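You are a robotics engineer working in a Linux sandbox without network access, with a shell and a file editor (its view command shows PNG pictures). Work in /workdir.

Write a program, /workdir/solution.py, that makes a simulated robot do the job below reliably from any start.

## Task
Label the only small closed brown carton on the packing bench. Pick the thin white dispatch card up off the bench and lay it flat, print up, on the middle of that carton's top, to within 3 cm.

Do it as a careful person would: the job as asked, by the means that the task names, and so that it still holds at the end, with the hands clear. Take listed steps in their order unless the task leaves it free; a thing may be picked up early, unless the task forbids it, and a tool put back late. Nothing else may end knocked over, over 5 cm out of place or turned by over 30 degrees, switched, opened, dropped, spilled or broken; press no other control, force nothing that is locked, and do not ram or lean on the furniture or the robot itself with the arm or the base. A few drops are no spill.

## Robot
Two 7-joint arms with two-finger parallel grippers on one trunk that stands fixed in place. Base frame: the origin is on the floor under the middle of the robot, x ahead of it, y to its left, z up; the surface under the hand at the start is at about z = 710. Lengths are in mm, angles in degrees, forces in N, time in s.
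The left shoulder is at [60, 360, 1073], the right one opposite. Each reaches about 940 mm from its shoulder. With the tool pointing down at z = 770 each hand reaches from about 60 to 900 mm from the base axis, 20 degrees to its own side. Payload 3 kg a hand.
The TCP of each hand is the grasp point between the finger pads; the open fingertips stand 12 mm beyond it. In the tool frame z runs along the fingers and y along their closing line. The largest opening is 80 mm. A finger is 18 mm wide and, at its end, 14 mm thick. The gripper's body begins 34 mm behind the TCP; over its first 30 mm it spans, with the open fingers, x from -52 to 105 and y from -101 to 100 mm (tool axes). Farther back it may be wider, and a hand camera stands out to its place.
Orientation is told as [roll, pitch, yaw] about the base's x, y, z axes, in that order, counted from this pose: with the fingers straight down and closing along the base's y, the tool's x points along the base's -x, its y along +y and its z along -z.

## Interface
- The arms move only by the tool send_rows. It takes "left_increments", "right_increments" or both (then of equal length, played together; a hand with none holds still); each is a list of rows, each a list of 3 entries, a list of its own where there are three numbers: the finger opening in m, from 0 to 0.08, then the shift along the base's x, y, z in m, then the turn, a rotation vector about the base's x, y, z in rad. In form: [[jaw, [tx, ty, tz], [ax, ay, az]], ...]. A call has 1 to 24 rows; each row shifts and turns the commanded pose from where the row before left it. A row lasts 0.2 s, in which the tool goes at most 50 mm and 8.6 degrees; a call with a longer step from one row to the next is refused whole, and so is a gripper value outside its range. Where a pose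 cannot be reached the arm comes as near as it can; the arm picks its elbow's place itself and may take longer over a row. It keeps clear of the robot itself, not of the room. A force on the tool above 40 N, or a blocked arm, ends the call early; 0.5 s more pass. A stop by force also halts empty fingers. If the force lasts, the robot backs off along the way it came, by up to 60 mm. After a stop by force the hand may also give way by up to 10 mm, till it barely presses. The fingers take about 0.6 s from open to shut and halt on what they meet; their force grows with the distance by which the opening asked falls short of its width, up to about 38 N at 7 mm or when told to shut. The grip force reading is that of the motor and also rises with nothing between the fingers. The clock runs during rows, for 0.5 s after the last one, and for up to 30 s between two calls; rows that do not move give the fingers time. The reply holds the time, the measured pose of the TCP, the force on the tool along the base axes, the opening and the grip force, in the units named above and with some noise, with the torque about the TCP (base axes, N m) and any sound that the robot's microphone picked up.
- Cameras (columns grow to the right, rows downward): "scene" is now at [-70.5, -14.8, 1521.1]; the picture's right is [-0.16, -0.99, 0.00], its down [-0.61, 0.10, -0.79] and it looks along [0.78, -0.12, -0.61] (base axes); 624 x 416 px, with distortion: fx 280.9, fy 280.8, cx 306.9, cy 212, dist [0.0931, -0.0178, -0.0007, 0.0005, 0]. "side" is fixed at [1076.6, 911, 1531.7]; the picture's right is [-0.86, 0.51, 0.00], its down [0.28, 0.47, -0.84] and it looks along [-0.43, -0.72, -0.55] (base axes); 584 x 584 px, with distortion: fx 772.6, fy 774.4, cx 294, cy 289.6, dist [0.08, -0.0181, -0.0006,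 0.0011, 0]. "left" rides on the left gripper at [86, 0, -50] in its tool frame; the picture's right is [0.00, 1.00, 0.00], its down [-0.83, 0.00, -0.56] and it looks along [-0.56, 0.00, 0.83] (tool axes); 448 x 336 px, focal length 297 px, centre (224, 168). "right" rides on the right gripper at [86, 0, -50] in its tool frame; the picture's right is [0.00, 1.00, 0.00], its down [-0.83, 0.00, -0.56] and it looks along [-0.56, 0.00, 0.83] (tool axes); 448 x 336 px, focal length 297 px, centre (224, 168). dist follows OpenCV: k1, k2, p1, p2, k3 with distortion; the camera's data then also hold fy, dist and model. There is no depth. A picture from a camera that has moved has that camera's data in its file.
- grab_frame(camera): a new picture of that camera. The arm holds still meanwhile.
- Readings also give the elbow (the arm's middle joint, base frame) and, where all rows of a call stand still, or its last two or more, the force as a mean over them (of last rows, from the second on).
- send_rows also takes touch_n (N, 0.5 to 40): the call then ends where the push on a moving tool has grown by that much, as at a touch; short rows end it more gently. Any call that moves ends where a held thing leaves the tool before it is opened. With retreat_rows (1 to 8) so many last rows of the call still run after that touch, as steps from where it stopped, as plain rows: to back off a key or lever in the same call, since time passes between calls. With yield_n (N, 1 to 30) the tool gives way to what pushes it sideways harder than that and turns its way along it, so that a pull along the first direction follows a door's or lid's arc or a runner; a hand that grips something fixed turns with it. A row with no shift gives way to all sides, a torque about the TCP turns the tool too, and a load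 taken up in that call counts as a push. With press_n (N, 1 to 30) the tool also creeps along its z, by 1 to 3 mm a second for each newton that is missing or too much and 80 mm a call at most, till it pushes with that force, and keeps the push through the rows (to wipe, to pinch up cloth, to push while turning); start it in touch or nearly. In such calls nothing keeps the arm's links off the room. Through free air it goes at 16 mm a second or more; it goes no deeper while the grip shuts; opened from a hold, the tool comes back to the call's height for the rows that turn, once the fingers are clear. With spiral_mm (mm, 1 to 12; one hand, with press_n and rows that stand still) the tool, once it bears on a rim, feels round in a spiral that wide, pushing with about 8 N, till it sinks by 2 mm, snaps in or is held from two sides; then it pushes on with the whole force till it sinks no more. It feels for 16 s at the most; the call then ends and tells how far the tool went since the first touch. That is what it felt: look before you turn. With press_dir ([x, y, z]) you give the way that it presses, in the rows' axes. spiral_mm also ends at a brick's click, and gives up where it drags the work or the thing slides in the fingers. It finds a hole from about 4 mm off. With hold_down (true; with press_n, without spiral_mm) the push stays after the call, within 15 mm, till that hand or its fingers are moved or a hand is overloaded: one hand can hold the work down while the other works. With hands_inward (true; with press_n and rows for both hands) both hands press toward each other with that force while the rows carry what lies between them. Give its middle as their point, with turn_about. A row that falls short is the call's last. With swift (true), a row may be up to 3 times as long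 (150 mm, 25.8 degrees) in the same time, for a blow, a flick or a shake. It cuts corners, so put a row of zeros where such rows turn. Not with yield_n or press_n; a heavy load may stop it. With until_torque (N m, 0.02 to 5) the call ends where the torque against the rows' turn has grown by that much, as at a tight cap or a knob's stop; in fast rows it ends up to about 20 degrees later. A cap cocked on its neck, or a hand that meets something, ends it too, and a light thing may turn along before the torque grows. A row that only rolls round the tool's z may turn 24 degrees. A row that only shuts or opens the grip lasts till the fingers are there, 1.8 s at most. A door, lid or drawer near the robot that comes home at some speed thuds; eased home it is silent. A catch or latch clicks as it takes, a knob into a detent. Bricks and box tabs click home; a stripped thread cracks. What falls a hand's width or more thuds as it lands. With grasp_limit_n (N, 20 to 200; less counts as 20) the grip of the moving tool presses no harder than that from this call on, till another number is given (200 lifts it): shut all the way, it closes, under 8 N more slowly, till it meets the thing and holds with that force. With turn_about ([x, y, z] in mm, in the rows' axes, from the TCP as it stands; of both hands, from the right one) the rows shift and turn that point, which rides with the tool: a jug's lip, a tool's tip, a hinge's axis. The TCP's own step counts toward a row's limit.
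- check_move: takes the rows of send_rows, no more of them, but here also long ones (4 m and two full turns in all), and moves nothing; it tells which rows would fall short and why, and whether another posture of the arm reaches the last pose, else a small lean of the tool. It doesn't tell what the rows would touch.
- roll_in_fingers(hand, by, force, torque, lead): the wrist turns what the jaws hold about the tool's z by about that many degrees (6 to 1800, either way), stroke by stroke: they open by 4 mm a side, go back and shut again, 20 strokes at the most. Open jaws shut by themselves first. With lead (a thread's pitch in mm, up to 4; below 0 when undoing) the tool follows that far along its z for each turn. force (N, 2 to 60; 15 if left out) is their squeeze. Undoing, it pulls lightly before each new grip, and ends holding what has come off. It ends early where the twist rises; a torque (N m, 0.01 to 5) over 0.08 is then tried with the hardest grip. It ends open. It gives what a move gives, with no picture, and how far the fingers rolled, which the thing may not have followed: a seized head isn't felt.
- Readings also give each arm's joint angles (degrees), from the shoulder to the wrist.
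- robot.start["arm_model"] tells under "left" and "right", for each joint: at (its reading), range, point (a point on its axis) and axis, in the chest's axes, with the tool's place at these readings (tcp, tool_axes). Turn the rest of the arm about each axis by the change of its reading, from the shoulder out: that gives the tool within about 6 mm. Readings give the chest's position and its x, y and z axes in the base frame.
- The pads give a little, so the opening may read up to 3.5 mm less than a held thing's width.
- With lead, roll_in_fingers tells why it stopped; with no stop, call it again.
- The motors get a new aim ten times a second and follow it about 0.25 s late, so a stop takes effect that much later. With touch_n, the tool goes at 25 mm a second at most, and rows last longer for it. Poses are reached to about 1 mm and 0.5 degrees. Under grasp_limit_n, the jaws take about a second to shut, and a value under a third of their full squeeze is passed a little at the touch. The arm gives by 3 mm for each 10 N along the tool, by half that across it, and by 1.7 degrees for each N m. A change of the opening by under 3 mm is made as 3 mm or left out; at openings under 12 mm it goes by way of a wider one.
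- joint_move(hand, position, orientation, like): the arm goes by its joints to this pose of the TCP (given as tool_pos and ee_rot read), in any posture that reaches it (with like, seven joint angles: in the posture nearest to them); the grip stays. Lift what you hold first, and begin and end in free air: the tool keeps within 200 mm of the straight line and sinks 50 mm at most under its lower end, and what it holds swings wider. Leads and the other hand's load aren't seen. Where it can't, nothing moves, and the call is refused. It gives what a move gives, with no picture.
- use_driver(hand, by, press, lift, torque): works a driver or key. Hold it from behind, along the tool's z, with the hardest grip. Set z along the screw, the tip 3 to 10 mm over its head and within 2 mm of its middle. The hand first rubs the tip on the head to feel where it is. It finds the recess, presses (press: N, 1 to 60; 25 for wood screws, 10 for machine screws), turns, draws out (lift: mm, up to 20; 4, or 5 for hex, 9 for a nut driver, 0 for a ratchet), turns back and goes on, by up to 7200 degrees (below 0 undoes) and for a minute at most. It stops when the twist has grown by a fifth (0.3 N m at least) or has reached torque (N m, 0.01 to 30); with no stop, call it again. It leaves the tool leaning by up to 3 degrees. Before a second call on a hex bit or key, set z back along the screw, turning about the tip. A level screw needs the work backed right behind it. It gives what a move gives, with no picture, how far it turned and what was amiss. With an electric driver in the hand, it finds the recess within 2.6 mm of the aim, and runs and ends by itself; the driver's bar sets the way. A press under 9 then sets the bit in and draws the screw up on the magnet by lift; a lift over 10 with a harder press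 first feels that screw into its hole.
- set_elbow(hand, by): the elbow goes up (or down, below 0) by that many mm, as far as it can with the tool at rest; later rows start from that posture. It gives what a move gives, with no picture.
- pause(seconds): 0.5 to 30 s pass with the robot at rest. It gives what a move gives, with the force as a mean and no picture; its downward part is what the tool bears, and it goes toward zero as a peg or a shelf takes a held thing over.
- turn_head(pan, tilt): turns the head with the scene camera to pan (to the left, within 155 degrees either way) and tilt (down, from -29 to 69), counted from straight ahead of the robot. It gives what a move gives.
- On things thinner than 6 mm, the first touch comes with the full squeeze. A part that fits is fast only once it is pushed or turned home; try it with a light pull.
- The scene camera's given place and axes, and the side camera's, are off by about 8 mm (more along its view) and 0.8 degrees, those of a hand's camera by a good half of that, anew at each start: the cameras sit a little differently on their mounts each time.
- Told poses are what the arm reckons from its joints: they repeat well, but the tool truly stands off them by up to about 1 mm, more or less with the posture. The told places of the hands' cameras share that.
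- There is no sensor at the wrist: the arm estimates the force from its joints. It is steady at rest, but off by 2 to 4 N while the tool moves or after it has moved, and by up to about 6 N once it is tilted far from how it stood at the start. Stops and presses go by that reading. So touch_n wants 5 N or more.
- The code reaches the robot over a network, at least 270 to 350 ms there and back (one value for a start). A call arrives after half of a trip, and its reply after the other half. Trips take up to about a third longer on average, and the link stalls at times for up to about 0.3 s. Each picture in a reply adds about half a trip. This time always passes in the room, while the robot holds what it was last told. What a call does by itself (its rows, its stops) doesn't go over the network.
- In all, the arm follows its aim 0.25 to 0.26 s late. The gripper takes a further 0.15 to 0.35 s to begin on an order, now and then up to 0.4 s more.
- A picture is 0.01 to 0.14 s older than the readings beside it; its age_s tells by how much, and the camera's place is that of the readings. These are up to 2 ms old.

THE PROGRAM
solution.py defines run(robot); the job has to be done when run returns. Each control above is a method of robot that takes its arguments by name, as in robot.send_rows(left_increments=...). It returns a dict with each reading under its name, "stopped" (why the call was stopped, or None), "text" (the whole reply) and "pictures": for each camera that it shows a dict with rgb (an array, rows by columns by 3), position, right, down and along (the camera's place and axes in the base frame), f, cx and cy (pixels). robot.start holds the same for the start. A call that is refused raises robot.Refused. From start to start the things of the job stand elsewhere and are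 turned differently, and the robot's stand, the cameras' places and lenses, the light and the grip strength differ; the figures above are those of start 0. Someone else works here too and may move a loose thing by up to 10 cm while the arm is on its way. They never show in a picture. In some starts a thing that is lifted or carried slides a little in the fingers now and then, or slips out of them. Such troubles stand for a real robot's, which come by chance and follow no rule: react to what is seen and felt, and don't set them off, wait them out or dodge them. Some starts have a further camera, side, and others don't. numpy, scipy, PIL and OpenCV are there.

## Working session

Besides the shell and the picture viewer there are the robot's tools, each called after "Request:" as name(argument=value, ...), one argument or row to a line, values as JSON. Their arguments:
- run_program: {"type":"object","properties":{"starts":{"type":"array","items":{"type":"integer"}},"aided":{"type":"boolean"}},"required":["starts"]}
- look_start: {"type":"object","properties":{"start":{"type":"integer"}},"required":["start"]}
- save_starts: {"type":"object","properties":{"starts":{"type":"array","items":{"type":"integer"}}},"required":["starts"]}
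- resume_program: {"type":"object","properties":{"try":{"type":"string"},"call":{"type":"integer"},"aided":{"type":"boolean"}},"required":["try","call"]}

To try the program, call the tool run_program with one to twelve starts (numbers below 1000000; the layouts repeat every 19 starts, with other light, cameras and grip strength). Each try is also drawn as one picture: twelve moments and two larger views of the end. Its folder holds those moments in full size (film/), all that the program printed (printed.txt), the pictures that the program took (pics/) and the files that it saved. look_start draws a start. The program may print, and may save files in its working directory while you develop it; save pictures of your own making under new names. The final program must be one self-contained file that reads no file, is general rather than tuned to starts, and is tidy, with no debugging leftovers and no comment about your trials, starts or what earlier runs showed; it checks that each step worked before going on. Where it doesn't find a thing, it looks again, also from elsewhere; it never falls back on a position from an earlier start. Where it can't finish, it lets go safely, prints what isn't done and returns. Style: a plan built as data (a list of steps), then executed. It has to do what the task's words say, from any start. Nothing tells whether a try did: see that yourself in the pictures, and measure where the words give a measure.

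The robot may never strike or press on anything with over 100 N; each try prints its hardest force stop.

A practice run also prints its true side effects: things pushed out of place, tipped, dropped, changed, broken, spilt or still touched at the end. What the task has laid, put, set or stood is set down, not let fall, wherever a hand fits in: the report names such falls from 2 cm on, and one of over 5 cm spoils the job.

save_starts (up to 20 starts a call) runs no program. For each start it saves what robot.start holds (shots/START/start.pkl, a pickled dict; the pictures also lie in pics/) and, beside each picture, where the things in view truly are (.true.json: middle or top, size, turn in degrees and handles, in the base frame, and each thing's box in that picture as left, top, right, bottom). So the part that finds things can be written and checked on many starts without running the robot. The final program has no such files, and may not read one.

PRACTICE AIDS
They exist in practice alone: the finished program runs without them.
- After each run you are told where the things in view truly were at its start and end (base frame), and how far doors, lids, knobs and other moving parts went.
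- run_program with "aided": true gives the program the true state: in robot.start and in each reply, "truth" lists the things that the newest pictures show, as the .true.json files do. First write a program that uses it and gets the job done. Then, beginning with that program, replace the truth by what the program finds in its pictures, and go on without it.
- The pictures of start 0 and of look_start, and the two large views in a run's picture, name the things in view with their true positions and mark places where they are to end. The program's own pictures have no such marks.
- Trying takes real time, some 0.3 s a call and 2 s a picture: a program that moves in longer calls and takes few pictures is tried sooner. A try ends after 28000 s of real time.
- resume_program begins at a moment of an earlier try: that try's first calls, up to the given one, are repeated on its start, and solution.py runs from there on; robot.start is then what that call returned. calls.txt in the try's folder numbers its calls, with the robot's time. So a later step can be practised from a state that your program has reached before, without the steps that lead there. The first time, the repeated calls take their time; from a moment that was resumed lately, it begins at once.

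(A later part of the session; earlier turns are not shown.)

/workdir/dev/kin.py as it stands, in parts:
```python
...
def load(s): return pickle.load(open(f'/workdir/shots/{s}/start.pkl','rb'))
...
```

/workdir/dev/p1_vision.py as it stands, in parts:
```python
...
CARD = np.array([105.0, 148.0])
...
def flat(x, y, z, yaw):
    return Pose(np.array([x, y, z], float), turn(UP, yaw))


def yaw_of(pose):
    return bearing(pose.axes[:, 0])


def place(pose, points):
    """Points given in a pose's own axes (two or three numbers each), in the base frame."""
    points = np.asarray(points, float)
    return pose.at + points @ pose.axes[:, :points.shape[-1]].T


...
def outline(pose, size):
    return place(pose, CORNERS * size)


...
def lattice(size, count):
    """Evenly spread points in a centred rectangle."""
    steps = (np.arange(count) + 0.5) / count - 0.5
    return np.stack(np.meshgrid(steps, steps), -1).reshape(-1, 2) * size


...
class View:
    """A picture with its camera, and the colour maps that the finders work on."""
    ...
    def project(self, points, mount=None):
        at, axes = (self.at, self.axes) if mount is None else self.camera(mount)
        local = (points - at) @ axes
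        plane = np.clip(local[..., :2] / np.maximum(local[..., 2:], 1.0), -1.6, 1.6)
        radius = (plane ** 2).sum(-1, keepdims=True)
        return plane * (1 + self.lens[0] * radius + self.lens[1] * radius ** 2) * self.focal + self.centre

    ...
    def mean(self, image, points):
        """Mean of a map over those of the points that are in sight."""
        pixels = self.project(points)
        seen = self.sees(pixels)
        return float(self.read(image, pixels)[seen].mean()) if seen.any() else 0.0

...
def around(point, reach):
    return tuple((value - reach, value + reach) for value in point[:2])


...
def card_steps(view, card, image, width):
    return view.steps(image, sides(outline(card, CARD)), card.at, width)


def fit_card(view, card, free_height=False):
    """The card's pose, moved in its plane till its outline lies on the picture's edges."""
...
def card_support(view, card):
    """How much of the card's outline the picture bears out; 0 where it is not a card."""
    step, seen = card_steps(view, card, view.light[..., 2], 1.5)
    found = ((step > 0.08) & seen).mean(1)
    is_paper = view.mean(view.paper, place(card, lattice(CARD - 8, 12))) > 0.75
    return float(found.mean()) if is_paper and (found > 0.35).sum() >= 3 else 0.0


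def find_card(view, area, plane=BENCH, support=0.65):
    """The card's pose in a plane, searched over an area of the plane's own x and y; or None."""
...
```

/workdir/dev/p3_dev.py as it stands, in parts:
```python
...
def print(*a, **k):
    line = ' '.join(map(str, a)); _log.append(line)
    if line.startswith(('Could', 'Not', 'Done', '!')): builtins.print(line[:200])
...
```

Request:
run_program(
  starts=[100,101,102,103,104,105,106,107,108,109],
)

```text
start 100: the program ran to its end; ended at 197 s after 107 calls; force stops 0; side effects: none; picture: runs/023_start100/film.png
truly, at the start (base frame, mm): dispatch card middle [690.0, -177.0, 710.0], turned -90.0 degrees; small carton middle [623.0, 358.0, 755.0], turned 163.0 degrees; packing carton front flap middle [870.0, 365.0, 870.0], turned to 6.0 degrees (shut -90.0, open 60.0); packing carton right flap middle [930.0, 280.0, 866.0], turned to 5.0 degrees (shut -90.0, open 60.0); packing carton middle [930.0, 365.0, 773.0], turned -90.0 degrees
truly, at the end (base frame, mm): dispatch card middle [611.0, 353.0, 801.0], turned -100.0 degrees; small carton middle [623.0, 358.0, 755.0], turned 163.0 degrees
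truly, parts that move: packing carton front flap turns from -90 (shut) to 60 (open) degrees: 6 at the start, 6 to 6 on the way, 6 at the end; packing carton right flap turns from -90 (shut) to 60 (open) degrees: 5 at the start, 5 to 5 on the way, 5 at the end; sheet end turns from -120 (shut) to 120 (open) degrees: 0 at the start, 0 to 0 on the way, 0 at the end; packing carton left flap turns from -90 (shut) to 60 (open) degrees: 7 at the start, 7 to 7 on the way, 7 at the end; packing carton back flap turns from -90 (shut) to 60 (open) degrees: 4 at the start, 4 to 4 on the way, 4 at the end
Done: the card lies print up on the carton, 13 mm from its middle.

start 101: the program ran to its end; ended at 165 s after 95 calls; force stops 0; side effects: none; picture: runs/023_start101/film.png
truly, at the start (base frame, mm): dispatch card middle [763.0, -286.0, 710.0], turned -90.0 degrees; small carton middle [786.0, 55.0, 755.0], turned -159.0 degrees; packing carton front flap middle [920.0, 415.0, 870.0], turned to 6.0 degrees (shut -90.0, open 60.0); packing carton right flap middle [980.0, 330.0, 866.0], turned to 5.0 degrees (shut -90.0, open 60.0); packing carton middle [980.0, 415.0, 773.0], turned -90.0 degrees; packing carton left flap middle [980.0, 500.0, 866.0], turned to 7.0 degrees (shut -90.0, open 60.0)
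truly, at the end (base frame, mm): dispatch card middle [785.0, 56.0, 801.0], turned -69.0 degrees; small carton middle [786.0, 55.0, 755.0], turned -159.0 degrees
truly, parts that move: packing carton front flap turns from -90 (shut) to 60 (open) degrees: 6 at the start, 6 to 6 on the way, 6 at the end; packing carton right flap turns from -90 (shut) to 60 (open) degrees: 5 at the start, 5 to 5 on the way, 5 at the end; packing carton left flap turns from -90 (shut) to 60 (open) degrees: 7 at the start, 7 to 7 on the way, 7 at the end; sheet end turns from -120 (shut) to 120 (open) degrees: 0 at the start, 0 to 0 on the way, 0 at the end
Done: the card lies print up on the carton, 2 mm from its middle.

start 102: the program ran to its end; ended at 178 s after 106 calls; force stops 0; side effects: none; picture: runs/023_start102/film.png
truly, at the start (base frame, mm): dispatch card middle [743.0, -4.0, 710.0], turned -90.0 degrees; small carton middle [757.0, 217.0, 755.0], turned -148.0 degrees; packing carton right flap middle [930.0, 280.0, 866.0], turned to 5.0 degrees (shut -90.0, open 60.0); packing carton middle [930.0, 365.0, 773.0], turned -90.0 degrees
truly, at the end (base frame, mm): dispatch card middle [756.0, 216.0, 801.0], turned -59.0 degrees; small carton middle [757.0, 217.0, 755.0], turned -148.0 degrees
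truly, parts that move: packing carton right flap turns from -90 (shut) to 60 (open) degrees: 5 at the start, 5 to 5 on the way, 5 at the end; packing carton front flap turns from -90 (shut) to 60 (open) degrees: 6 at the start, 6 to 6 on the way, 6 at the end; packing carton back flap turns from -90 (shut) to 60 (open) degrees: 4 at the start, 4 to 4 on the way, 4 at the end; packing carton left flap turns from -90 (shut) to 60 (open) degrees: 7 at the start, 7 to 7 on the way, 7 at the end
Done: the card lies print up on the carton, 2 mm from its middle.

start 103: the program ran to its end; ended at 205 s after 118 calls; force stops 0; side effects: none; picture: runs/023_start103/film.png
truly, at the start (base frame, mm): dispatch card middle [785.0, -233.0, 710.0], turned -90.0 degrees; small carton middle [846.0, 11.0, 755.0], turned -83.0 degrees; packing carton front flap middle [870.0, 365.0, 870.0], turned to 6.0 degrees (shut -90.0, open 60.0); packing carton right flap middle [930.0, 281.0, 866.0], turned to 5.0 degrees (shut -90.0, open 60.0)
truly, at the end (base frame, mm): dispatch card middle [846.0, 12.0, 801.0], turned -83.0 degrees; small carton middle [846.0, 11.0, 755.0], turned -83.0 degrees
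truly, parts that move: packing carton front flap turns from -90 (shut) to 60 (open) degrees: 6 at the start, 6 to 6 on the way, 6 at the end; packing carton right flap turns from -90 (shut) to 60 (open) degrees: 5 at the start, 5 to 5 on the way, 5 at the end; sheet end turns from -120 (shut) to 120 (open) degrees: 0 at the start, 0 to 0 on the way, 0 at the end; sheet end turns from -120 (shut) to 120 (open) degrees: 0 at the start, 0 to 0 on the way, 0 at the end; sheet end turns from -120 (shut) to 120 (open) degrees: 0 at the start, 0 to 0 on the way, 0 at the end; sheet end turns from -120 (shut) to 120 (open) degrees: -0 at the start, -0 to -0 on the way, -0 at the end; sheet end turns from -120 (shut) to 120 (open) degrees: 0 at the start, 0 to 0 on the way, 0 at the end; packing carton back flap turns from -90 (shut) to 60 (open) degrees: 4 at the start, 4 to 4 on the way, 4 at the end
Done: the card lies print up on the carton, 4 mm from its middle.

start 104: the program ran to its end; ended at 185 s after 106 calls; force stops 0; side effects: none; picture: runs/023_start104/film.png
truly, at the start (base frame, mm): dispatch card middle [733.0, -325.0, 710.0], turned -90.0 degrees; small carton middle [889.0, 22.0, 755.0], turned -82.0 degrees
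truly, at the end (base frame, mm): dispatch card middle [886.0, 22.0, 801.0], turned -82.0 degrees; small carton middle [889.0, 22.0, 755.0], turned -82.0 degrees
truly, parts that move: sheet end turns from -120 (shut) to 120 (open) degrees: 0 at the start, 0 to 0 on the way, 0 at the end; packing carton right flap turns from -90 (shut) to 60 (open) degrees: 5 at the start, 5 to 5 on the way, 5 at the end; packing carton front flap turns from -90 (shut) to 60 (open) degrees: 6 at the start, 6 to 6 on the way, 6 at the end; packing carton back flap turns from -90 (shut) to 60 (open) degrees: 4 at the start, 4 to 4 on the way, 4 at the end
Done: the card lies print up on the carton, 2 mm from its middle.

start 105: the program ran to its end; ended at 186 s after 106 calls; force stops 0; side effects: none; picture: runs/023_start105/film.png
truly, at the start (base frame, mm): dispatch card middle [743.0, -256.0, 710.0], turned -90.0 degrees; small carton middle [867.0, 194.0, 755.0], turned 115.0 degrees
truly, at the end (base frame, mm): dispatch card middle [871.0, 196.0, 801.0], turned -63.0 degrees; small carton middle [867.0, 194.0, 755.0], turned 115.0 degrees
truly, parts that move: packing carton right flap turns from -90 (shut) to 60 (open) degrees: 5 at the start, 5 to 5 on the way, 5 at the end; packing carton front flap turns from -90 (shut) to 60 (open) degrees: 6 at the start, 6 to 6 on the way, 6 at the end; packing carton back flap turns from -90 (shut) to 60 (open) degrees: 4 at the start, 4 to 4 on the way, 4 at the end; packing carton left flap turns from -90 (shut) to 60 (open) degrees: 7 at the start, 7 to 7 on the way, 7 at the end
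Done: the card lies print up on the carton, 4 mm from its middle.

start 106: the program ran to its end; ended at 194 s after 107 calls; force stops 0; side effects: none; picture: runs/023_start106/film.png
truly, at the start (base frame, mm): dispatch card middle [828.0, -358.0, 710.0], turned -90.0 degrees; small carton middle [768.0, 254.0, 755.0], turned -23.0 degrees; packing carton front flap middle [920.0, 315.0, 870.0], turned to 6.0 degrees (shut -90.0, open 60.0); packing carton right flap middle [980.0, 230.0, 866.0], turned to 5.0 degrees (shut -90.0, open 60.0); packing carton left flap middle [980.0, 400.0, 866.0], turned to 7.0 degrees (shut -90.0, open 60.0); packing carton middle [980.0, 315.0, 773.0], turned -90.0 degrees; packing carton back flap middle [1039.0, 315.0, 870.0], turned to 4.0 degrees (shut -90.0, open 60.0)
truly, at the end (base frame, mm): dispatch card middle [772.0, 255.0, 801.0], turned -111.0 degrees; small carton middle [768.0, 254.0, 755.0], turned -23.0 degrees
truly, parts that move: packing carton front flap turns from -90 (shut) to 60 (open) degrees: 6 at the start, 6 to 6 on the way, 6 at the end; packing carton right flap turns from -90 (shut) to 60 (open) degrees: 5 at the start, 5 to 5 on the way, 5 at the end; packing carton left flap turns from -90 (shut) to 60 (open) degrees: 7 at the start, 7 to 7 on the way, 7 at the end; packing carton back flap turns from -90 (shut) to 60 (open) degrees: 4 at the start, 4 to 4 on the way, 4 at the end; sheet end turns from -120 (shut) to 120 (open) degrees: 0 at the start, 0 to 0 on the way, 0 at the end; sheet end turns from -120 (shut) to 120 (open) degrees: 0 at the start, 0 to 0 on the way, 0 at the end; sheet end turns from -120 (shut) to 120 (open) degrees: 0 at the start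, 0 to 0 on the way, 0 at the end; sheet end turns from -120 (shut) to 120 (open) degrees: 0 at the start, 0 to 0 on the way, 0 at the end
Done: the card lies print up on the carton, 3 mm from its middle.

start 107: the program ran to its end; ended at 176 s after 104 calls; force stops 0; side effects: none; picture: runs/023_start107/film.png
truly, at the start (base frame, mm): dispatch card middle [746.0, -261.0, 710.0], turned -90.0 degrees; small carton middle [801.0, 51.0, 755.0], turned 111.0 degrees; packing carton right flap middle [980.0, 330.0, 866.0], turned to 5.0 degrees (shut -90.0, open 60.0); packing carton front flap middle [920.0, 415.0, 870.0], turned to 6.0 degrees (shut -90.0, open 60.0)
truly, at the end (base frame, mm): dispatch card middle [798.0, 50.0, 801.0], turned -70.0 degrees; small carton middle [801.0, 51.0, 755.0], turned 111.0 degrees
truly, parts that move: packing carton right flap turns from -90 (shut) to 60 (open) degrees: 5 at the start, 5 to 5 on the way, 5 at the end; packing carton front flap turns from -90 (shut) to 60 (open) degrees: 6 at the start, 6 to 6 on the way, 6 at the end
Done: the card lies print up on the carton, 1 mm from its middle.

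start 108: the program ran to its end; ended at 158 s after 96 calls; force stops 0; side effects: none; picture: runs/023_start108/film.png
truly, at the start (base frame, mm): dispatch card middle [610.0, -193.0, 710.0], turned -90.0 degrees; small carton middle [735.0, 78.0, 755.0], turned -160.0 degrees; packing carton front flap middle [920.0, 415.0, 870.0], turned to 6.0 degrees (shut -90.0, open 60.0)
truly, at the end (base frame, mm): dispatch card middle [720.0, 74.0, 801.0], turned -71.0 degrees; small carton middle [735.0, 78.0, 755.0], turned -160.0 degrees
truly, parts that move: packing carton front flap turns from -90 (shut) to 60 (open) degrees: 6 at the start, 6 to 6 on the way, 6 at the end; packing carton right flap turns from -90 (shut) to 60 (open) degrees: 5 at the start, 5 to 5 on the way, 5 at the end
Done: the card lies print up on the carton, 14 mm from its middle.

start 109: the program ran to its end; ended at 160 s after 95 calls; force stops 0; side effects: none; picture: runs/023_start109/film.png
truly, at the start (base frame, mm): dispatch card middle [832.0, -200.0, 710.0], turned -90.0 degrees; small carton middle [878.0, 136.0, 755.0], turned -153.0 degrees
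truly, at the end (base frame, mm): dispatch card middle [865.0, 131.0, 801.0], turned -64.0 degrees; small carton middle [878.0, 136.0, 755.0], turned -153.0 degrees
truly, parts that move: packing carton right flap turns from -90 (shut) to 60 (open) degrees: 5 at the start, 5 to 5 on the way, 5 at the end; sheet end turns from -120 (shut) to 120 (open) degrees: 0 at the start, 0 to 0 on the way, 0 at the end; sheet end turns from -120 (shut) to 120 (open) degrees: -0 at the start, -0 to -0 on the way, -0 at the end; sheet end turns from -120 (shut) to 120 (open) degrees: 0 at the start, 0 to 0 on the way, 0 at the end; packing carton front flap turns from -90 (shut) to 60 (open) degrees: 6 at the start, 6 to 6 on the way, 6 at the end; packing carton back flap turns from -90 (shut) to 60 (open) degrees: 4 at the start, 4 to 4 on the way, 4 at the end; packing carton left flap turns from -90 (shut) to 60 (open) degrees: 7 at the start, 7 to 7 on the way, 7 at the end
Done: the card lies print up on the carton, 13 mm from its middle.
```

View /workdir/runs/023_start108/film.png

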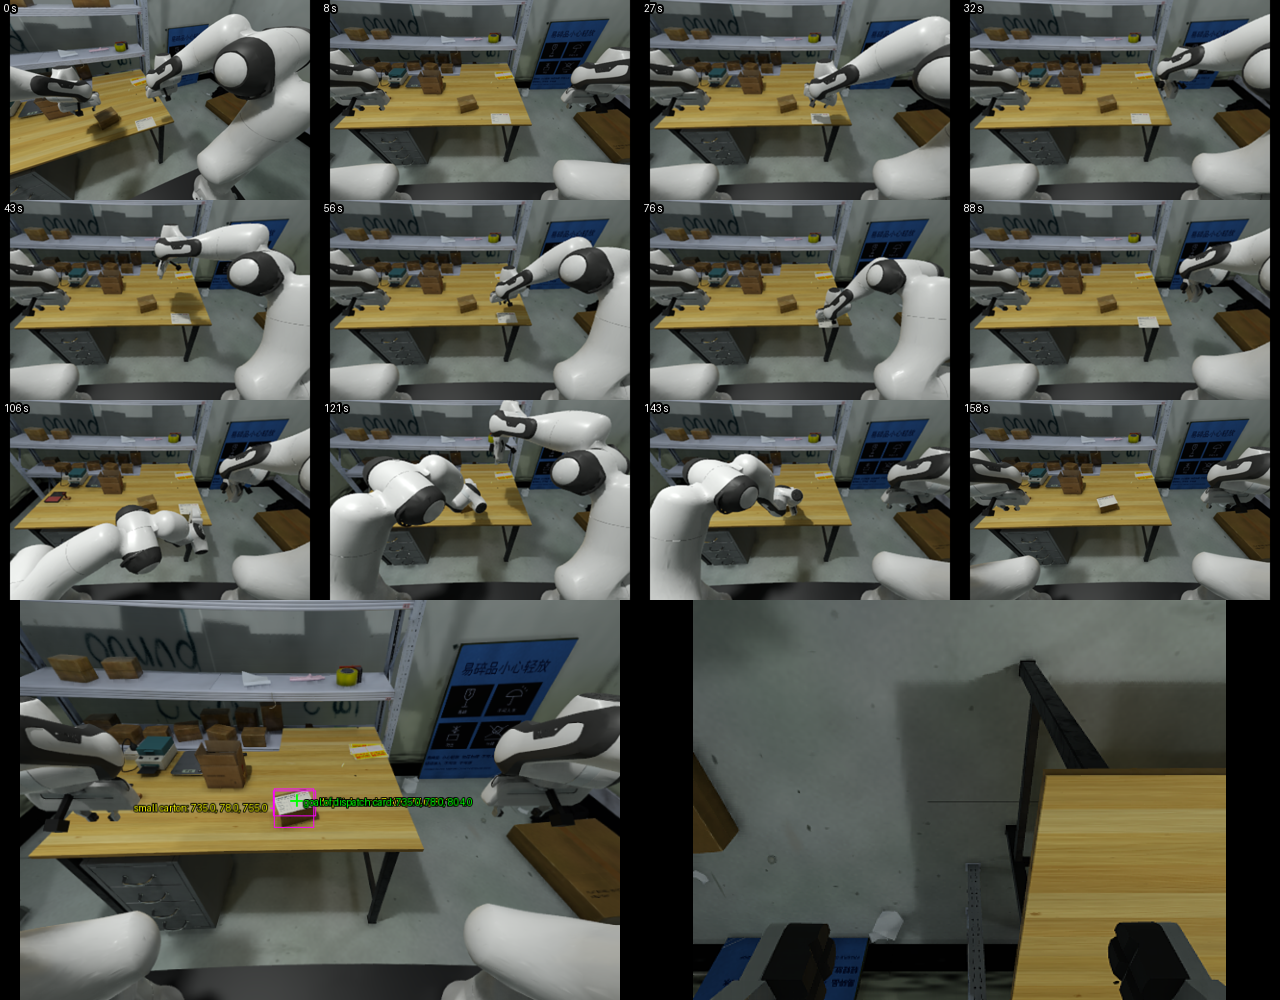

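```bash
cd /workdir/dev; ls ../runs/023_start108 ../runs/023_start108/pics ../runs/023_start108/film; cat > last.py <<'E'
import sys,glob,cv2,numpy as np
tiles=[]
for d in sorted(glob.glob(f'/workdir/runs/{sys.argv[1]}_start*'),key=lambda s:int(s.split('start')[1])):
    im=cv2.imread(sorted(glob.glob(d+'/pics/*right.png'))[-1])
    im=cv2.resize(im[50:270,110:340],None,fx=1.5,fy=1.5,interpolation=cv2.INTER_CUBIC)[::-1,::-1].copy()
    cv2.putText(im,d.split('start')[1],(5,22),0,0.8,(0,0,255),2); tiles.append(im)
while len(tiles)%4: tiles.append(tiles[0]*0)
cv2.imwrite('/tmp/m.png',np.vstack([np.hstack(tiles[i:i+4]) for i in range(0,len(tiles),4)]))
E
python3 last.py 023
```

```text
../runs/023_start108:
calls.txt
film
film.png
pics
printed.txt
solution.py

../runs/023_start108/film:
00_0s.png
01_8s.png
02_27s.png
03_32s.png
04_43s.png
05_56s.png
06_76s.png
07_88s.png
08_106s.png
09_121s.png
10_143s.png
11_158s.png

../runs/023_start108/pics:
000_left.json
000_left.png
000_right.json
000_right.png
000_scene.json
000_scene.png
000_side.json
000_side.png
007_scene.json
007_scene.png
010_right.json
010_right.png
014_right.json
014_right.png
018_right.json
018_right.png
021_right.json
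021_right.png
024_scene.json
024_scene.png
028_right.json
028_right.png
031_right.json
031_right.png
034_scene.json
034_scene.png
037_right.json
037_right.png
041_right.json
041_right.png
045_right.json
045_right.png
051_right.json
051_right.png
055_right.json
055_right.png
059_right.json
059_right.png
069_right.json
069_right.png
072_right.json
072_right.png
080_right.json
080_right.png
090_right.json
090_right.png
095_right.json
095_right.png
098_right.json
098_right.png
100_right.json
100_right.png
117_right.json
117_right.png
```

View /tmp/m.png

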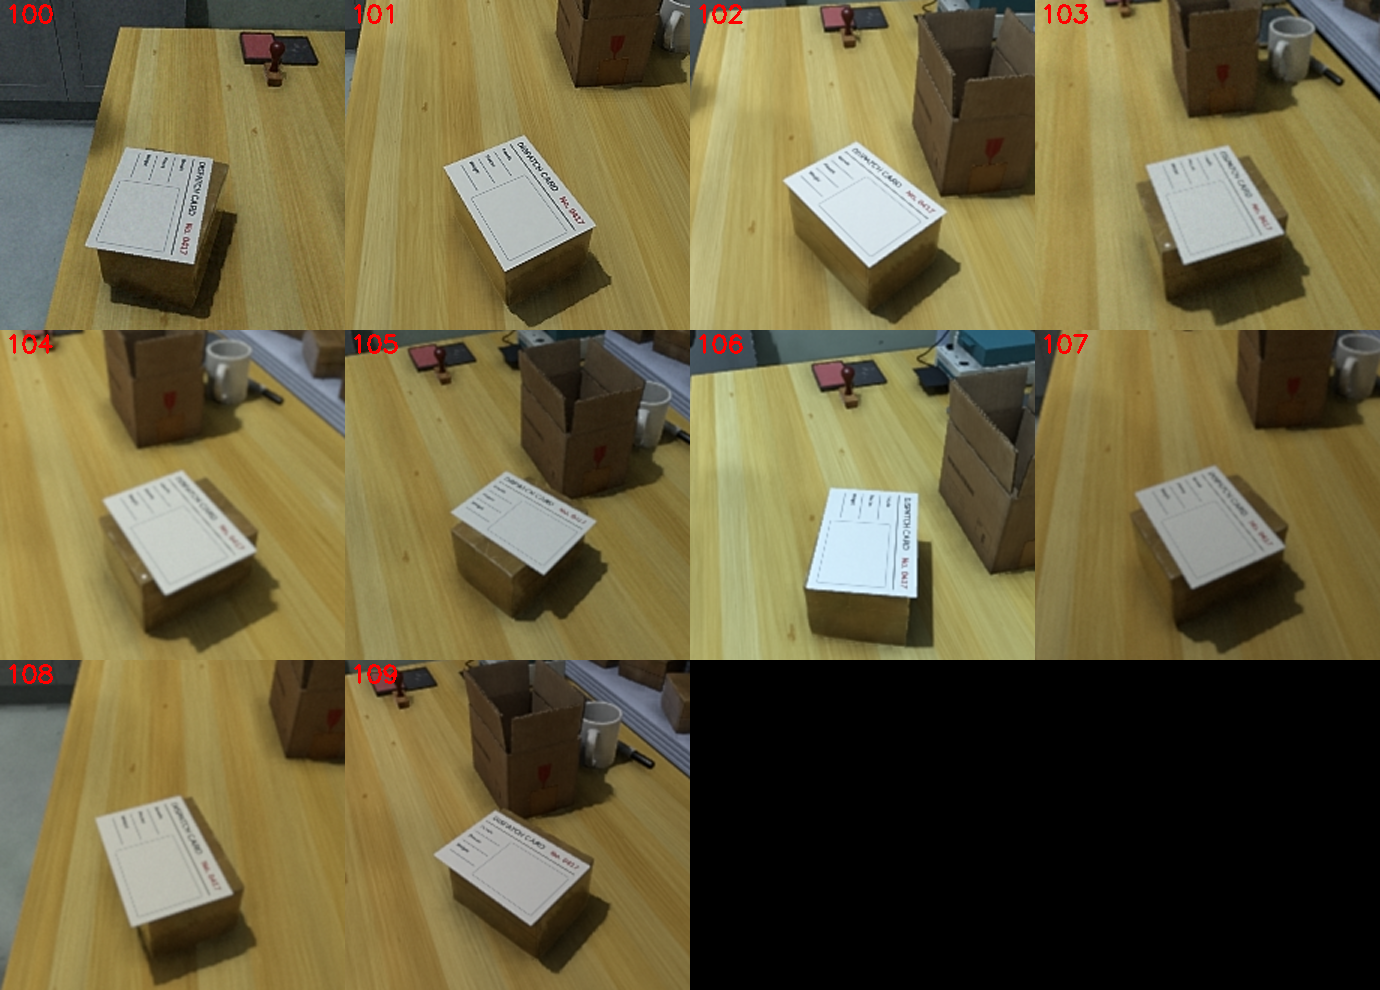

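Request:
run_program(
  starts=[110,111,112,113,114,115,116,117,118,5003,70011,424242],
)

```text
start 110: the program ran to its end; ended at 166 s after 93 calls; force stops 0; side effects: none; picture: runs/024_start110/film.png
truly, at the start (base frame, mm): dispatch card middle [679.0, -94.0, 710.0], turned -90.0 degrees; small carton middle [645.0, 304.0, 755.0], turned -135.0 degrees; packing carton front flap middle [870.0, 315.0, 870.0], turned to 6.0 degrees (shut -90.0, open 60.0)
truly, at the end (base frame, mm): dispatch card middle [650.0, 305.0, 801.0], turned -46.0 degrees; small carton middle [645.0, 304.0, 755.0], turned -135.0 degrees
truly, parts that move: packing carton front flap turns from -90 (shut) to 60 (open) degrees: 6 at the start, 6 to 6 on the way, 6 at the end; packing carton right flap turns from -90 (shut) to 60 (open) degrees: 5 at the start, 5 to 5 on the way, 5 at the end; packing carton back flap turns from -90 (shut) to 60 (open) degrees: 4 at the start, 4 to 4 on the way, 4 at the end; packing carton left flap turns from -90 (shut) to 60 (open) degrees: 7 at the start, 7 to 7 on the way, 7 at the end; parcel scale tare button slides from 0 (shut) to 2 (open) mm: -0 at the start, -0 to -0 on the way, -0 at the end
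Done: the card lies print up on the carton, 6 mm from its middle.

start 111: the program ran to its end; ended at 174 s after 104 calls; force stops 0; side effects: none; picture: runs/024_start111/film.png
truly, at the start (base frame, mm): dispatch card middle [600.0, -303.0, 710.0], turned -90.0 degrees; small carton middle [692.0, 92.0, 755.0], turned -30.0 degrees; packing carton front flap middle [920.0, 365.0, 870.0], turned to 6.0 degrees (shut -90.0, open 60.0); packing carton right flap middle [980.0, 280.0, 866.0], turned to 5.0 degrees (shut -90.0, open 60.0); packing carton middle [980.0, 365.0, 773.0], turned -90.0 degrees; packing carton left flap middle [980.0, 450.0, 866.0], turned to 7.0 degrees (shut -90.0, open 60.0); packing carton back flap middle [1039.0, 365.0, 870.0], turned to 4.0 degrees (shut -90.0, open 60.0)
truly, at the end (base frame, mm): dispatch card middle [694.0, 90.0, 801.0], turned -118.0 degrees; small carton middle [692.0, 92.0, 755.0], turned -30.0 degrees
truly, parts that move: packing carton front flap turns from -90 (shut) to 60 (open) degrees: 6 at the start, 6 to 6 on the way, 6 at the end; packing carton right flap turns from -90 (shut) to 60 (open) degrees: 5 at the start, 5 to 5 on the way, 5 at the end; packing carton left flap turns from -90 (shut) to 60 (open) degrees: 7 at the start, 7 to 7 on the way, 7 at the end; packing carton back flap turns from -90 (shut) to 60 (open) degrees: 4 at the start, 4 to 4 on the way, 4 at the end
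Done: the card lies print up on the carton, 4 mm from its middle.

start 112: the program ran to its end; ended at 177 s after 110 calls; force stops 0; side effects: none; picture: runs/024_start112/film.png
truly, at the start (base frame, mm): dispatch card middle [700.0, -363.0, 710.0], turned -90.0 degrees; small carton middle [811.0, 26.0, 755.0], turned 78.0 degrees; packing carton front flap middle [920.0, 365.0, 870.0], turned to 6.0 degrees (shut -90.0, open 60.0); packing carton right flap middle [980.0, 280.0, 866.0], turned to 5.0 degrees (shut -90.0, open 60.0); packing carton middle [980.0, 365.0, 773.0], turned -90.0 degrees; packing carton back flap middle [1039.0, 365.0, 870.0], turned to 4.0 degrees (shut -90.0, open 60.0)
truly, at the end (base frame, mm): dispatch card middle [812.0, 24.0, 801.0], turned -101.0 degrees; small carton middle [811.0, 26.0, 755.0], turned 78.0 degrees
truly, parts that move: packing carton front flap turns from -90 (shut) to 60 (open) degrees: 6 at the start, 6 to 6 on the way, 6 at the end; packing carton right flap turns from -90 (shut) to 60 (open) degrees: 5 at the start, 5 to 5 on the way, 5 at the end; packing carton back flap turns from -90 (shut) to 60 (open) degrees: 4 at the start, 4 to 4 on the way, 4 at the end; sheet end turns from -120 (shut) to 120 (open) degrees: 0 at the start, 0 to 0 on the way, 0 at the end
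Could not lay the card down: the left hand ended 20 mm short of its aim.
Could not find the carton and the card: the left hand ended 18 mm short of its aim.
Could not find the carton and the card: the left hand ended 16 mm short of its aim.
Could not find the carton and the card: the left hand ended 13 mm short of its aim.
Done: the card lies print up on the carton, 2 mm from its middle.

start 113: the program ran to its end; ended at 106 s after 72 calls; force stops 0; side effects: none; picture: runs/024_start113/film.png
truly, at the start (base frame, mm): dispatch card middle [638.0, -175.0, 710.0], turned -90.0 degrees; small carton middle [597.0, 120.0, 755.0], turned 174.0 degrees
truly, at the end (base frame, mm): dispatch card middle [638.0, -175.0, 710.0], turned -90.0 degrees; small carton middle [597.0, 120.0, 755.0], turned 174.0 degrees
Could not gauge the camera: the card is not where it was just seen.
Could not gauge the camera: the card is not where it was just seen.
Could not gauge the camera: the card is not where it was just seen.
Could not gauge the camera: the card is not where it was just seen.
Could not gauge the camera: the card is not where it was just seen.
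Could not gauge the camera: the card is not where it was just seen.
Not done: gauge the camera; find the bench's front edge; find the carton and the card; slide the card over the bench's edge; take the card by its faces; turn the card print up; carry the card to the carton; lay the card down; centre the card; check the result.

start 114: the program ran to its end; ended at 164 s after 94 calls; force stops 0; side effects: none; picture: runs/024_start114/film.png
truly, at the start (base frame, mm): dispatch card middle [700.0, -362.0, 710.0], turned -90.0 degrees; small carton middle [646.0, 277.0, 755.0], turned -119.0 degrees; packing carton front flap middle [920.0, 365.0, 870.0], turned to 6.0 degrees (shut -90.0, open 60.0)
truly, at the end (base frame, mm): dispatch card middle [645.0, 276.0, 801.0], turned -29.0 degrees; small carton middle [646.0, 277.0, 755.0], turned -119.0 degrees
truly, parts that move: packing carton front flap turns from -90 (shut) to 60 (open) degrees: 6 at the start, 6 to 6 on the way, 6 at the end; packing carton right flap turns from -90 (shut) to 60 (open) degrees: 5 at the start, 5 to 5 on the way, 5 at the end; packing carton left flap turns from -90 (shut) to 60 (open) degrees: 7 at the start, 7 to 7 on the way, 7 at the end; packing carton back flap turns from -90 (shut) to 60 (open) degrees: 4 at the start, 4 to 4 on the way, 4 at the end
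Done: the card lies print up on the carton, 2 mm from its middle.

start 115: the program ran to its end; ended at 165 s after 95 calls; force stops 0; side effects: none; picture: runs/024_start115/film.png
truly, at the start (base frame, mm): dispatch card middle [732.0, -295.0, 710.0], turned -90.0 degrees; small carton middle [685.0, 76.0, 755.0], turned -52.0 degrees; packing carton front flap middle [870.0, 365.0, 870.0], turned to 6.0 degrees (shut -90.0, open 60.0); packing carton right flap middle [930.0, 281.0, 866.0], turned to 5.0 degrees (shut -90.0, open 60.0); packing carton left flap middle [930.0, 450.0, 866.0], turned to 7.0 degrees (shut -90.0, open 60.0); packing carton back flap middle [989.0, 365.0, 870.0], turned to 4.0 degrees (shut -90.0, open 60.0); packing carton middle [930.0, 365.0, 773.0], turned -90.0 degrees
truly, at the end (base frame, mm): dispatch card middle [685.0, 76.0, 801.0], turned -52.0 degrees; small carton middle [685.0, 76.0, 755.0], turned -51.0 degrees
truly, parts that move: packing carton front flap turns from -90 (shut) to 60 (open) degrees: 6 at the start, 6 to 6 on the way, 6 at the end; packing carton right flap turns from -90 (shut) to 60 (open) degrees: 5 at the start, 5 to 5 on the way, 5 at the end; packing carton left flap turns from -90 (shut) to 60 (open) degrees: 7 at the start, 7 to 7 on the way, 7 at the end; packing carton back flap turns from -90 (shut) to 60 (open) degrees: 4 at the start, 4 to 4 on the way, 4 at the end; sheet end turns from -120 (shut) to 120 (open) degrees: 0 at the start, 0 to 0 on the way, 0 at the end
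Done: the card lies print up on the carton, 1 mm from its middle.

start 116: the program ran to its end; ended at 144 s after 93 calls; force stops 0; side effects: none; picture: runs/024_start116/film.png
truly, at the start (base frame, mm): dispatch card middle [724.0, -344.0, 710.0], turned -90.0 degrees; small carton middle [750.0, 36.0, 755.0], turned -11.0 degrees
truly, at the end (base frame, mm): dispatch card middle [754.0, 34.0, 801.0], turned -102.0 degrees; small carton middle [750.0, 36.0, 755.0], turned -11.0 degrees
truly, parts that move: packing carton right flap turns from -90 (shut) to 60 (open) degrees: 5 at the start, 5 to 5 on the way, 5 at the end; packing carton front flap turns from -90 (shut) to 60 (open) degrees: 6 at the start, 6 to 6 on the way, 6 at the end
Done: the card lies print up on the carton, 5 mm from its middle.

start 117: the program ran to its end; ended at 173 s after 95 calls; force stops 0; side effects: none; picture: runs/024_start117/film.png
truly, at the start (base frame, mm): dispatch card middle [706.0, -275.0, 710.0], turned -90.0 degrees; small carton middle [581.0, 304.0, 755.0], turned -136.0 degrees; packing carton front flap middle [870.0, 365.0, 870.0], turned to 6.0 degrees (shut -90.0, open 60.0); packing carton right flap middle [930.0, 280.0, 866.0], turned to 5.0 degrees (shut -90.0, open 60.0)
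truly, at the end (base frame, mm): dispatch card middle [579.0, 301.0, 801.0], turned -46.0 degrees; small carton middle [581.0, 304.0, 755.0], turned -136.0 degrees
truly, parts that move: packing carton front flap turns from -90 (shut) to 60 (open) degrees: 6 at the start, 6 to 6 on the way, 6 at the end; packing carton right flap turns from -90 (shut) to 60 (open) degrees: 5 at the start, 5 to 5 on the way, 5 at the end; sheet end turns from -120 (shut) to 120 (open) degrees: 0 at the start, 0 to 0 on the way, 0 at the end; packing carton left flap turns from -90 (shut) to 60 (open) degrees: 7 at the start, 7 to 7 on the way, 7 at the end; packing carton back flap turns from -90 (shut) to 60 (open) degrees: 4 at the start, 4 to 4 on the way, 4 at the end
Done: the card lies print up on the carton, 2 mm from its middle.

start 118: the program ran to its end; ended at 147 s after 93 calls; force stops 0; side effects: none; picture: runs/024_start118/film.png
truly, at the start (base frame, mm): dispatch card middle [582.0, 82.0, 710.0], turned -90.0 degrees; small carton middle [802.0, 150.0, 755.0], turned -26.0 degrees; packing carton front flap middle [870.0, 415.0, 870.0], turned to 6.0 degrees (shut -90.0, open 60.0)
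truly, at the end (base frame, mm): dispatch card middle [805.0, 150.0, 801.0], turned -114.0 degrees; small carton middle [802.0, 150.0, 755.0], turned -26.0 degrees
truly, parts that move: packing carton front flap turns from -90 (shut) to 60 (open) degrees: 6 at the start, 6 to 6 on the way, 6 at the end; packing carton right flap turns from -90 (shut) to 60 (open) degrees: 5 at the start, 5 to 5 on the way, 5 at the end; packing carton back flap turns from -90 (shut) to 60 (open) degrees: 4 at the start, 4 to 4 on the way, 4 at the end; packing carton left flap turns from -90 (shut) to 60 (open) degrees: 7 at the start, 7 to 7 on the way, 7 at the end
Done: the card lies print up on the carton, 4 mm from its middle.

start 5003: the program ran to its end; ended at 158 s after 95 calls; force stops 0; side effects: none; picture: runs/024_start5003/film.png
truly, at the start (base frame, mm): dispatch card middle [763.0, -286.0, 710.0], turned -90.0 degrees; small carton middle [786.0, 55.0, 755.0], turned -159.0 degrees; packing carton front flap middle [920.0, 415.0, 870.0], turned to 6.0 degrees (shut -90.0, open 60.0); packing carton right flap middle [980.0, 331.0, 866.0], turned to 5.0 degrees (shut -90.0, open 60.0)
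truly, at the end (base frame, mm): dispatch card middle [784.0, 54.0, 801.0], turned -70.0 degrees; small carton middle [786.0, 55.0, 755.0], turned -159.0 degrees
truly, parts that move: packing carton front flap turns from -90 (shut) to 60 (open) degrees: 6 at the start, 6 to 6 on the way, 6 at the end; packing carton right flap turns from -90 (shut) to 60 (open) degrees: 5 at the start, 5 to 5 on the way, 5 at the end; sheet end turns from -120 (shut) to 120 (open) degrees: 0 at the start, 0 to 0 on the way, 0 at the end
Done: the card lies print up on the carton, 1 mm from its middle.

start 70011: the program ran to its end; ended at 153 s after 93 calls; force stops 0; side effects: none; picture: runs/024_start70011/film.png
truly, at the start (base frame, mm): dispatch card middle [679.0, -94.0, 710.0], turned -90.0 degrees; small carton middle [645.0, 304.0, 755.0], turned -135.0 degrees; packing carton front flap middle [870.0, 315.0, 870.0], turned to 6.0 degrees (shut -90.0, open 60.0); packing carton right flap middle [930.0, 230.0, 866.0], turned to 5.0 degrees (shut -90.0, open 60.0)
truly, at the end (base frame, mm): dispatch card middle [632.0, 291.0, 801.0], turned -46.0 degrees; small carton middle [645.0, 304.0, 755.0], turned -135.0 degrees
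truly, parts that move: packing carton front flap turns from -90 (shut) to 60 (open) degrees: 6 at the start, 6 to 6 on the way, 6 at the end; packing carton right flap turns from -90 (shut) to 60 (open) degrees: 5 at the start, 5 to 5 on the way, 5 at the end; packing carton left flap turns from -90 (shut) to 60 (open) degrees: 7 at the start, 7 to 7 on the way, 7 at the end; packing carton back flap turns from -90 (shut) to 60 (open) degrees: 4 at the start, 4 to 4 on the way, 4 at the end; parcel scale tare button slides from 0 (shut) to 2 (open) mm: -0 at the start, -0 to -0 on the way, -0 at the end
Done: the card lies print up on the carton, 18 mm from its middle.

start 424242: the program ran to its end; ended at 147 s after 83 calls; force stops 0; side effects: none; picture: runs/024_start424242/film.png
truly, at the start (base frame, mm): dispatch card middle [743.0, -256.0, 710.0], turned -90.0 degrees; small carton middle [867.0, 194.0, 755.0], turned 115.0 degrees; packing carton front flap middle [970.0, 365.0, 870.0], turned to 6.0 degrees (shut -90.0, open 60.0); packing carton right flap middle [1030.0, 280.0, 866.0], turned to 5.0 degrees (shut -90.0, open 60.0)
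truly, at the end (base frame, mm): dispatch card middle [868.0, 196.0, 801.0], turned -66.0 degrees; small carton middle [867.0, 194.0, 755.0], turned 115.0 degrees
truly, parts that move: packing carton front flap turns from -90 (shut) to 60 (open) degrees: 6 at the start, 6 to 6 on the way, 6 at the end; packing carton right flap turns from -90 (shut) to 60 (open) degrees: 5 at the start, 5 to 5 on the way, 5 at the end; packing carton back flap turns from -90 (shut) to 60 (open) degrees: 4 at the start, 4 to 4 on the way, 4 at the end; packing carton left flap turns from -90 (shut) to 60 (open) degrees: 7 at the start, 7 to 7 on the way, 7 at the end
Done: the card lies print up on the carton, 4 mm from its middle.
```

```bash
cd /workdir/runs; ls 024_start113/pics | grep png | tr '\n' ' '; python3 - <<'E'
import glob,cv2,numpy as np
fs=sorted(glob.glob('/workdir/runs/024_start113/pics/*right.png'))[1:7]
t=[cv2.imread(f) for f in fs]; print(fs)
cv2.imwrite('/tmp/m.png',np.vstack([np.hstack(t[:3]),np.hstack(t[3:])]))
E
cat 024_start113/pics/010_right.json; tail -45 024_start112/calls.txt | cut -c1-260
```

```text
000_left.png 000_right.png 000_scene.png 000_side.png 007_scene.png 010_right.png 014_right.png 017_right.png 024_right.png 027_right.png 031_right.png 037_right.png 041_right.png 044_right.png 051_right.png 054_right.png 058_right.png 064_right.png 068_right.png 071_right.png 078_right.png 081_right.png 085_right.png ['/workdir/runs/024_start113/pics/010_right.png', '/workdir/runs/024_start113/pics/014_right.png', '/workdir/runs/024_start113/pics/017_right.png', '/workdir/runs/024_start113/pics/024_right.png', '/workdir/runs/024_start113/pics/027_right.png', '/workdir/runs/024_start113/pics/031_right.png']
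{"position": [493.5, -372.1, 1009.7], "right": [-0.8544, 0.5197, -0.0018], "down": [0.3924, 0.6475, 0.6533], "along": [0.3406, 0.5575, -0.7571], "f": 296.7, "cx": 224.0, "cy": 168.0, "age_s": 0.027}66 100.8 s grab_frame
67 101.8 s check_move
68 103.8 s send_rows
69 104.1 s grab_frame
70 106.1 s send_rows
71 109.2 s joint_move
72 109.5 s check_move
73 111.8 s send_rows
74 113.6 s send_rows
75 113.9 s grab_frame
76 116.7 s send_rows
77 117.8 s send_rows
78 119.8 s send_rows
79 123.0 s send_rows
80 125.2 s send_rows
81 125.5 s check_move
82 127.8 s send_rows
83 128.1 s grab_frame
84 128.6 s check_move
85 129.0 s check_move
86 131.7 s send_rows
87 132.0 s grab_frame
88 136.6 s send_rows
89 136.9 s grab_frame
90 139.8 s send_rows
91 140.1 s grab_frame
92 142.2 s send_rows
93 143.6 s send_rows
94 145.2 s send_rows
95 146.8 s send_rows
96 148.4 s send_rows
97 150.1 s send_rows
98 153.1 s send_rows
99 153.4 s check_move
100 157.2 s send_rows
101 159.3 s send_rows
102 160.3 s send_rows
103 161.3 s send_rows
104 162.3 s send_rows
105 163.3 s send_rows
106 168.6 s joint_move
107 172.2 s send_rows
108 172.5 s grab_frame
109 173.0 s check_move
110 176.8 s send_rows
```

View /tmp/m.png

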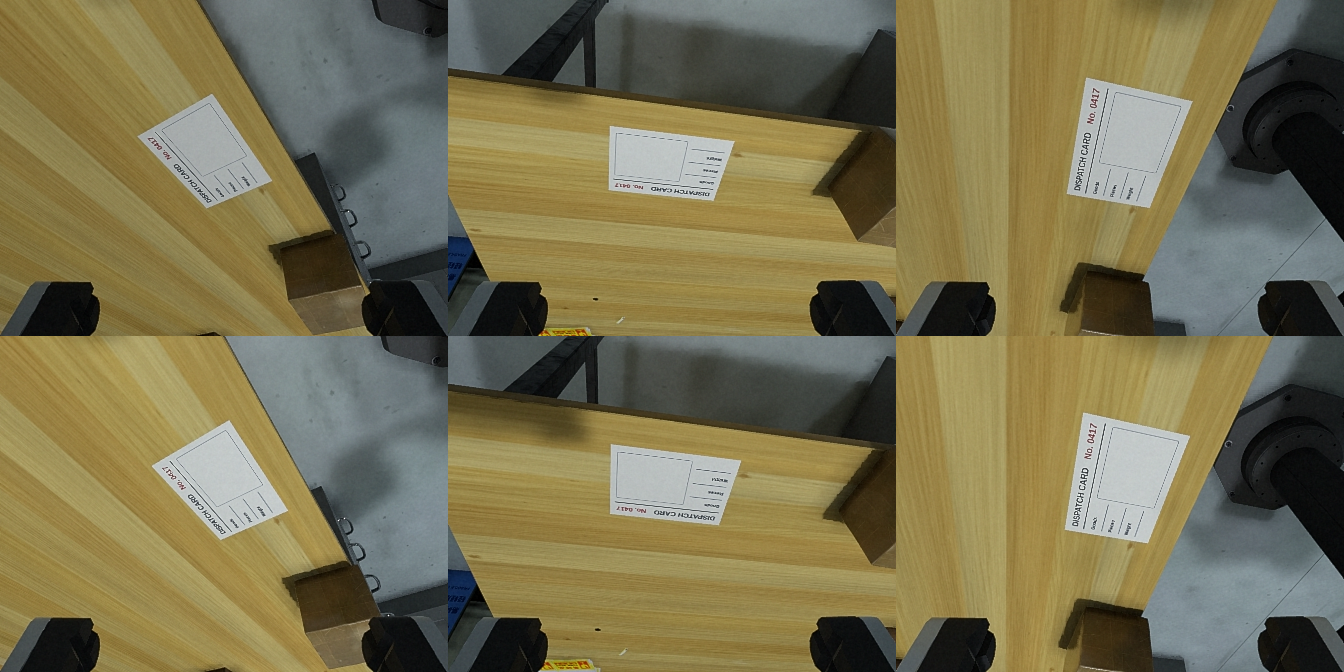

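View /workdir/runs/024_start112/film.png

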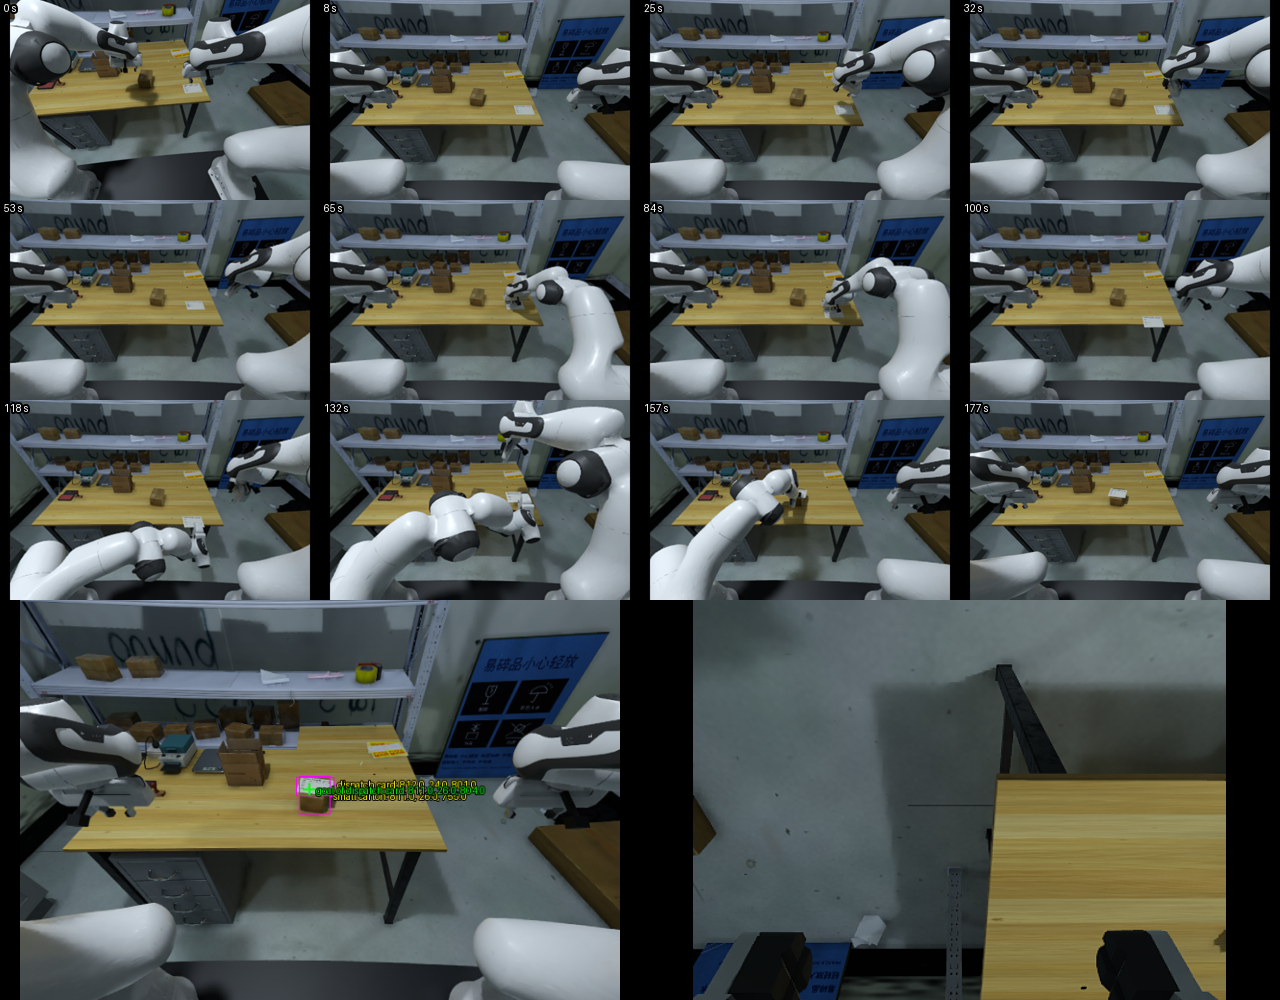

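```bash
cd /workdir/dev; cat > pv.py <<'E'
import json,sys
from p1_vision import *
def pic(path):
    p=json.load(open(path+'.json')); p['rgb']=cv2.imread(path+'.png')[...,::-1].copy(); return p
E
cat > /tmp/a.py <<'E'
import sys; sys.path.insert(0,'/workdir/dev')
from pv import *
tiles=[]
for n in ('010','014','017'):
    v=View(pic(f'/workdir/runs/024_start113/pics/{n}_right'),True)
    t=flat(638,-175,710,0)
    f=find_card(v,around(t.at,40),support=-1); c=fit_card(v,t); ch=fit_card(v,c,True)
    for name,x in (('find',f),('fit',c),('fith',ch)):
        st,seen=card_steps(v,x,v.light[...,2],1.5)
        print(n,name,x.at.round(1),round(yaw_of(x),1),round(card_support(v,x),2),((st>.08)&seen).mean(1).round(2),v.mean(v.paper,place(x,lattice(CARD-8,12))))
    im=cv2.resize(v.picture['rgb'],None,fx=2.5,fy=2.5,interpolation=cv2.INTER_CUBIC)
    cv2.polylines(im,[np.round((v.project(outline(f,CARD))+.5)*2.5).astype(np.int32)],True,(255,0,0),1)
    tiles.append(cv2.getRectSubPix(im,(440,440),tuple(map(float,v.project(f.at)*2.5))))
cv2.imwrite('/tmp/m.png',np.hstack(tiles)[...,::-1])
E
python3 /tmp/a.py
```

```text
010 find [ 636.1 -172.1  710. ] -0.1 0.61 [0.   0.46 1.   1.  ] 1.0
010 fit [ 636.  -172.1  710. ] -0.1 0.59 [0.   0.38 1.   1.  ] 1.0
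010 fith [ 631.9 -182.5  722.8] 0.0 1.0 [1. 1. 1. 1.] 1.0
014 find [ 638.3 -171.8  710. ] 0.0 0.75 [0. 1. 1. 1.] 1.0
014 fit [ 638.4 -171.8  710. ] 0.0 0.75 [0. 1. 1. 1.] 1.0
014 fith [ 628.5 -175.9  722.7] 0.2 1.0 [1. 1. 1. 1.] 1.0
017 find [ 638.7 -178.   710. ] 0.1 0.0 [1. 1. 0. 0.] 1.0
017 fit [ 638.7 -177.9  710. ] -0.0 0.0 [1. 1. 0. 0.] 1.0
017 fith [ 638.2 -183.   722.8] 0.1 1.0 [1. 1. 1. 1.] 1.0
```

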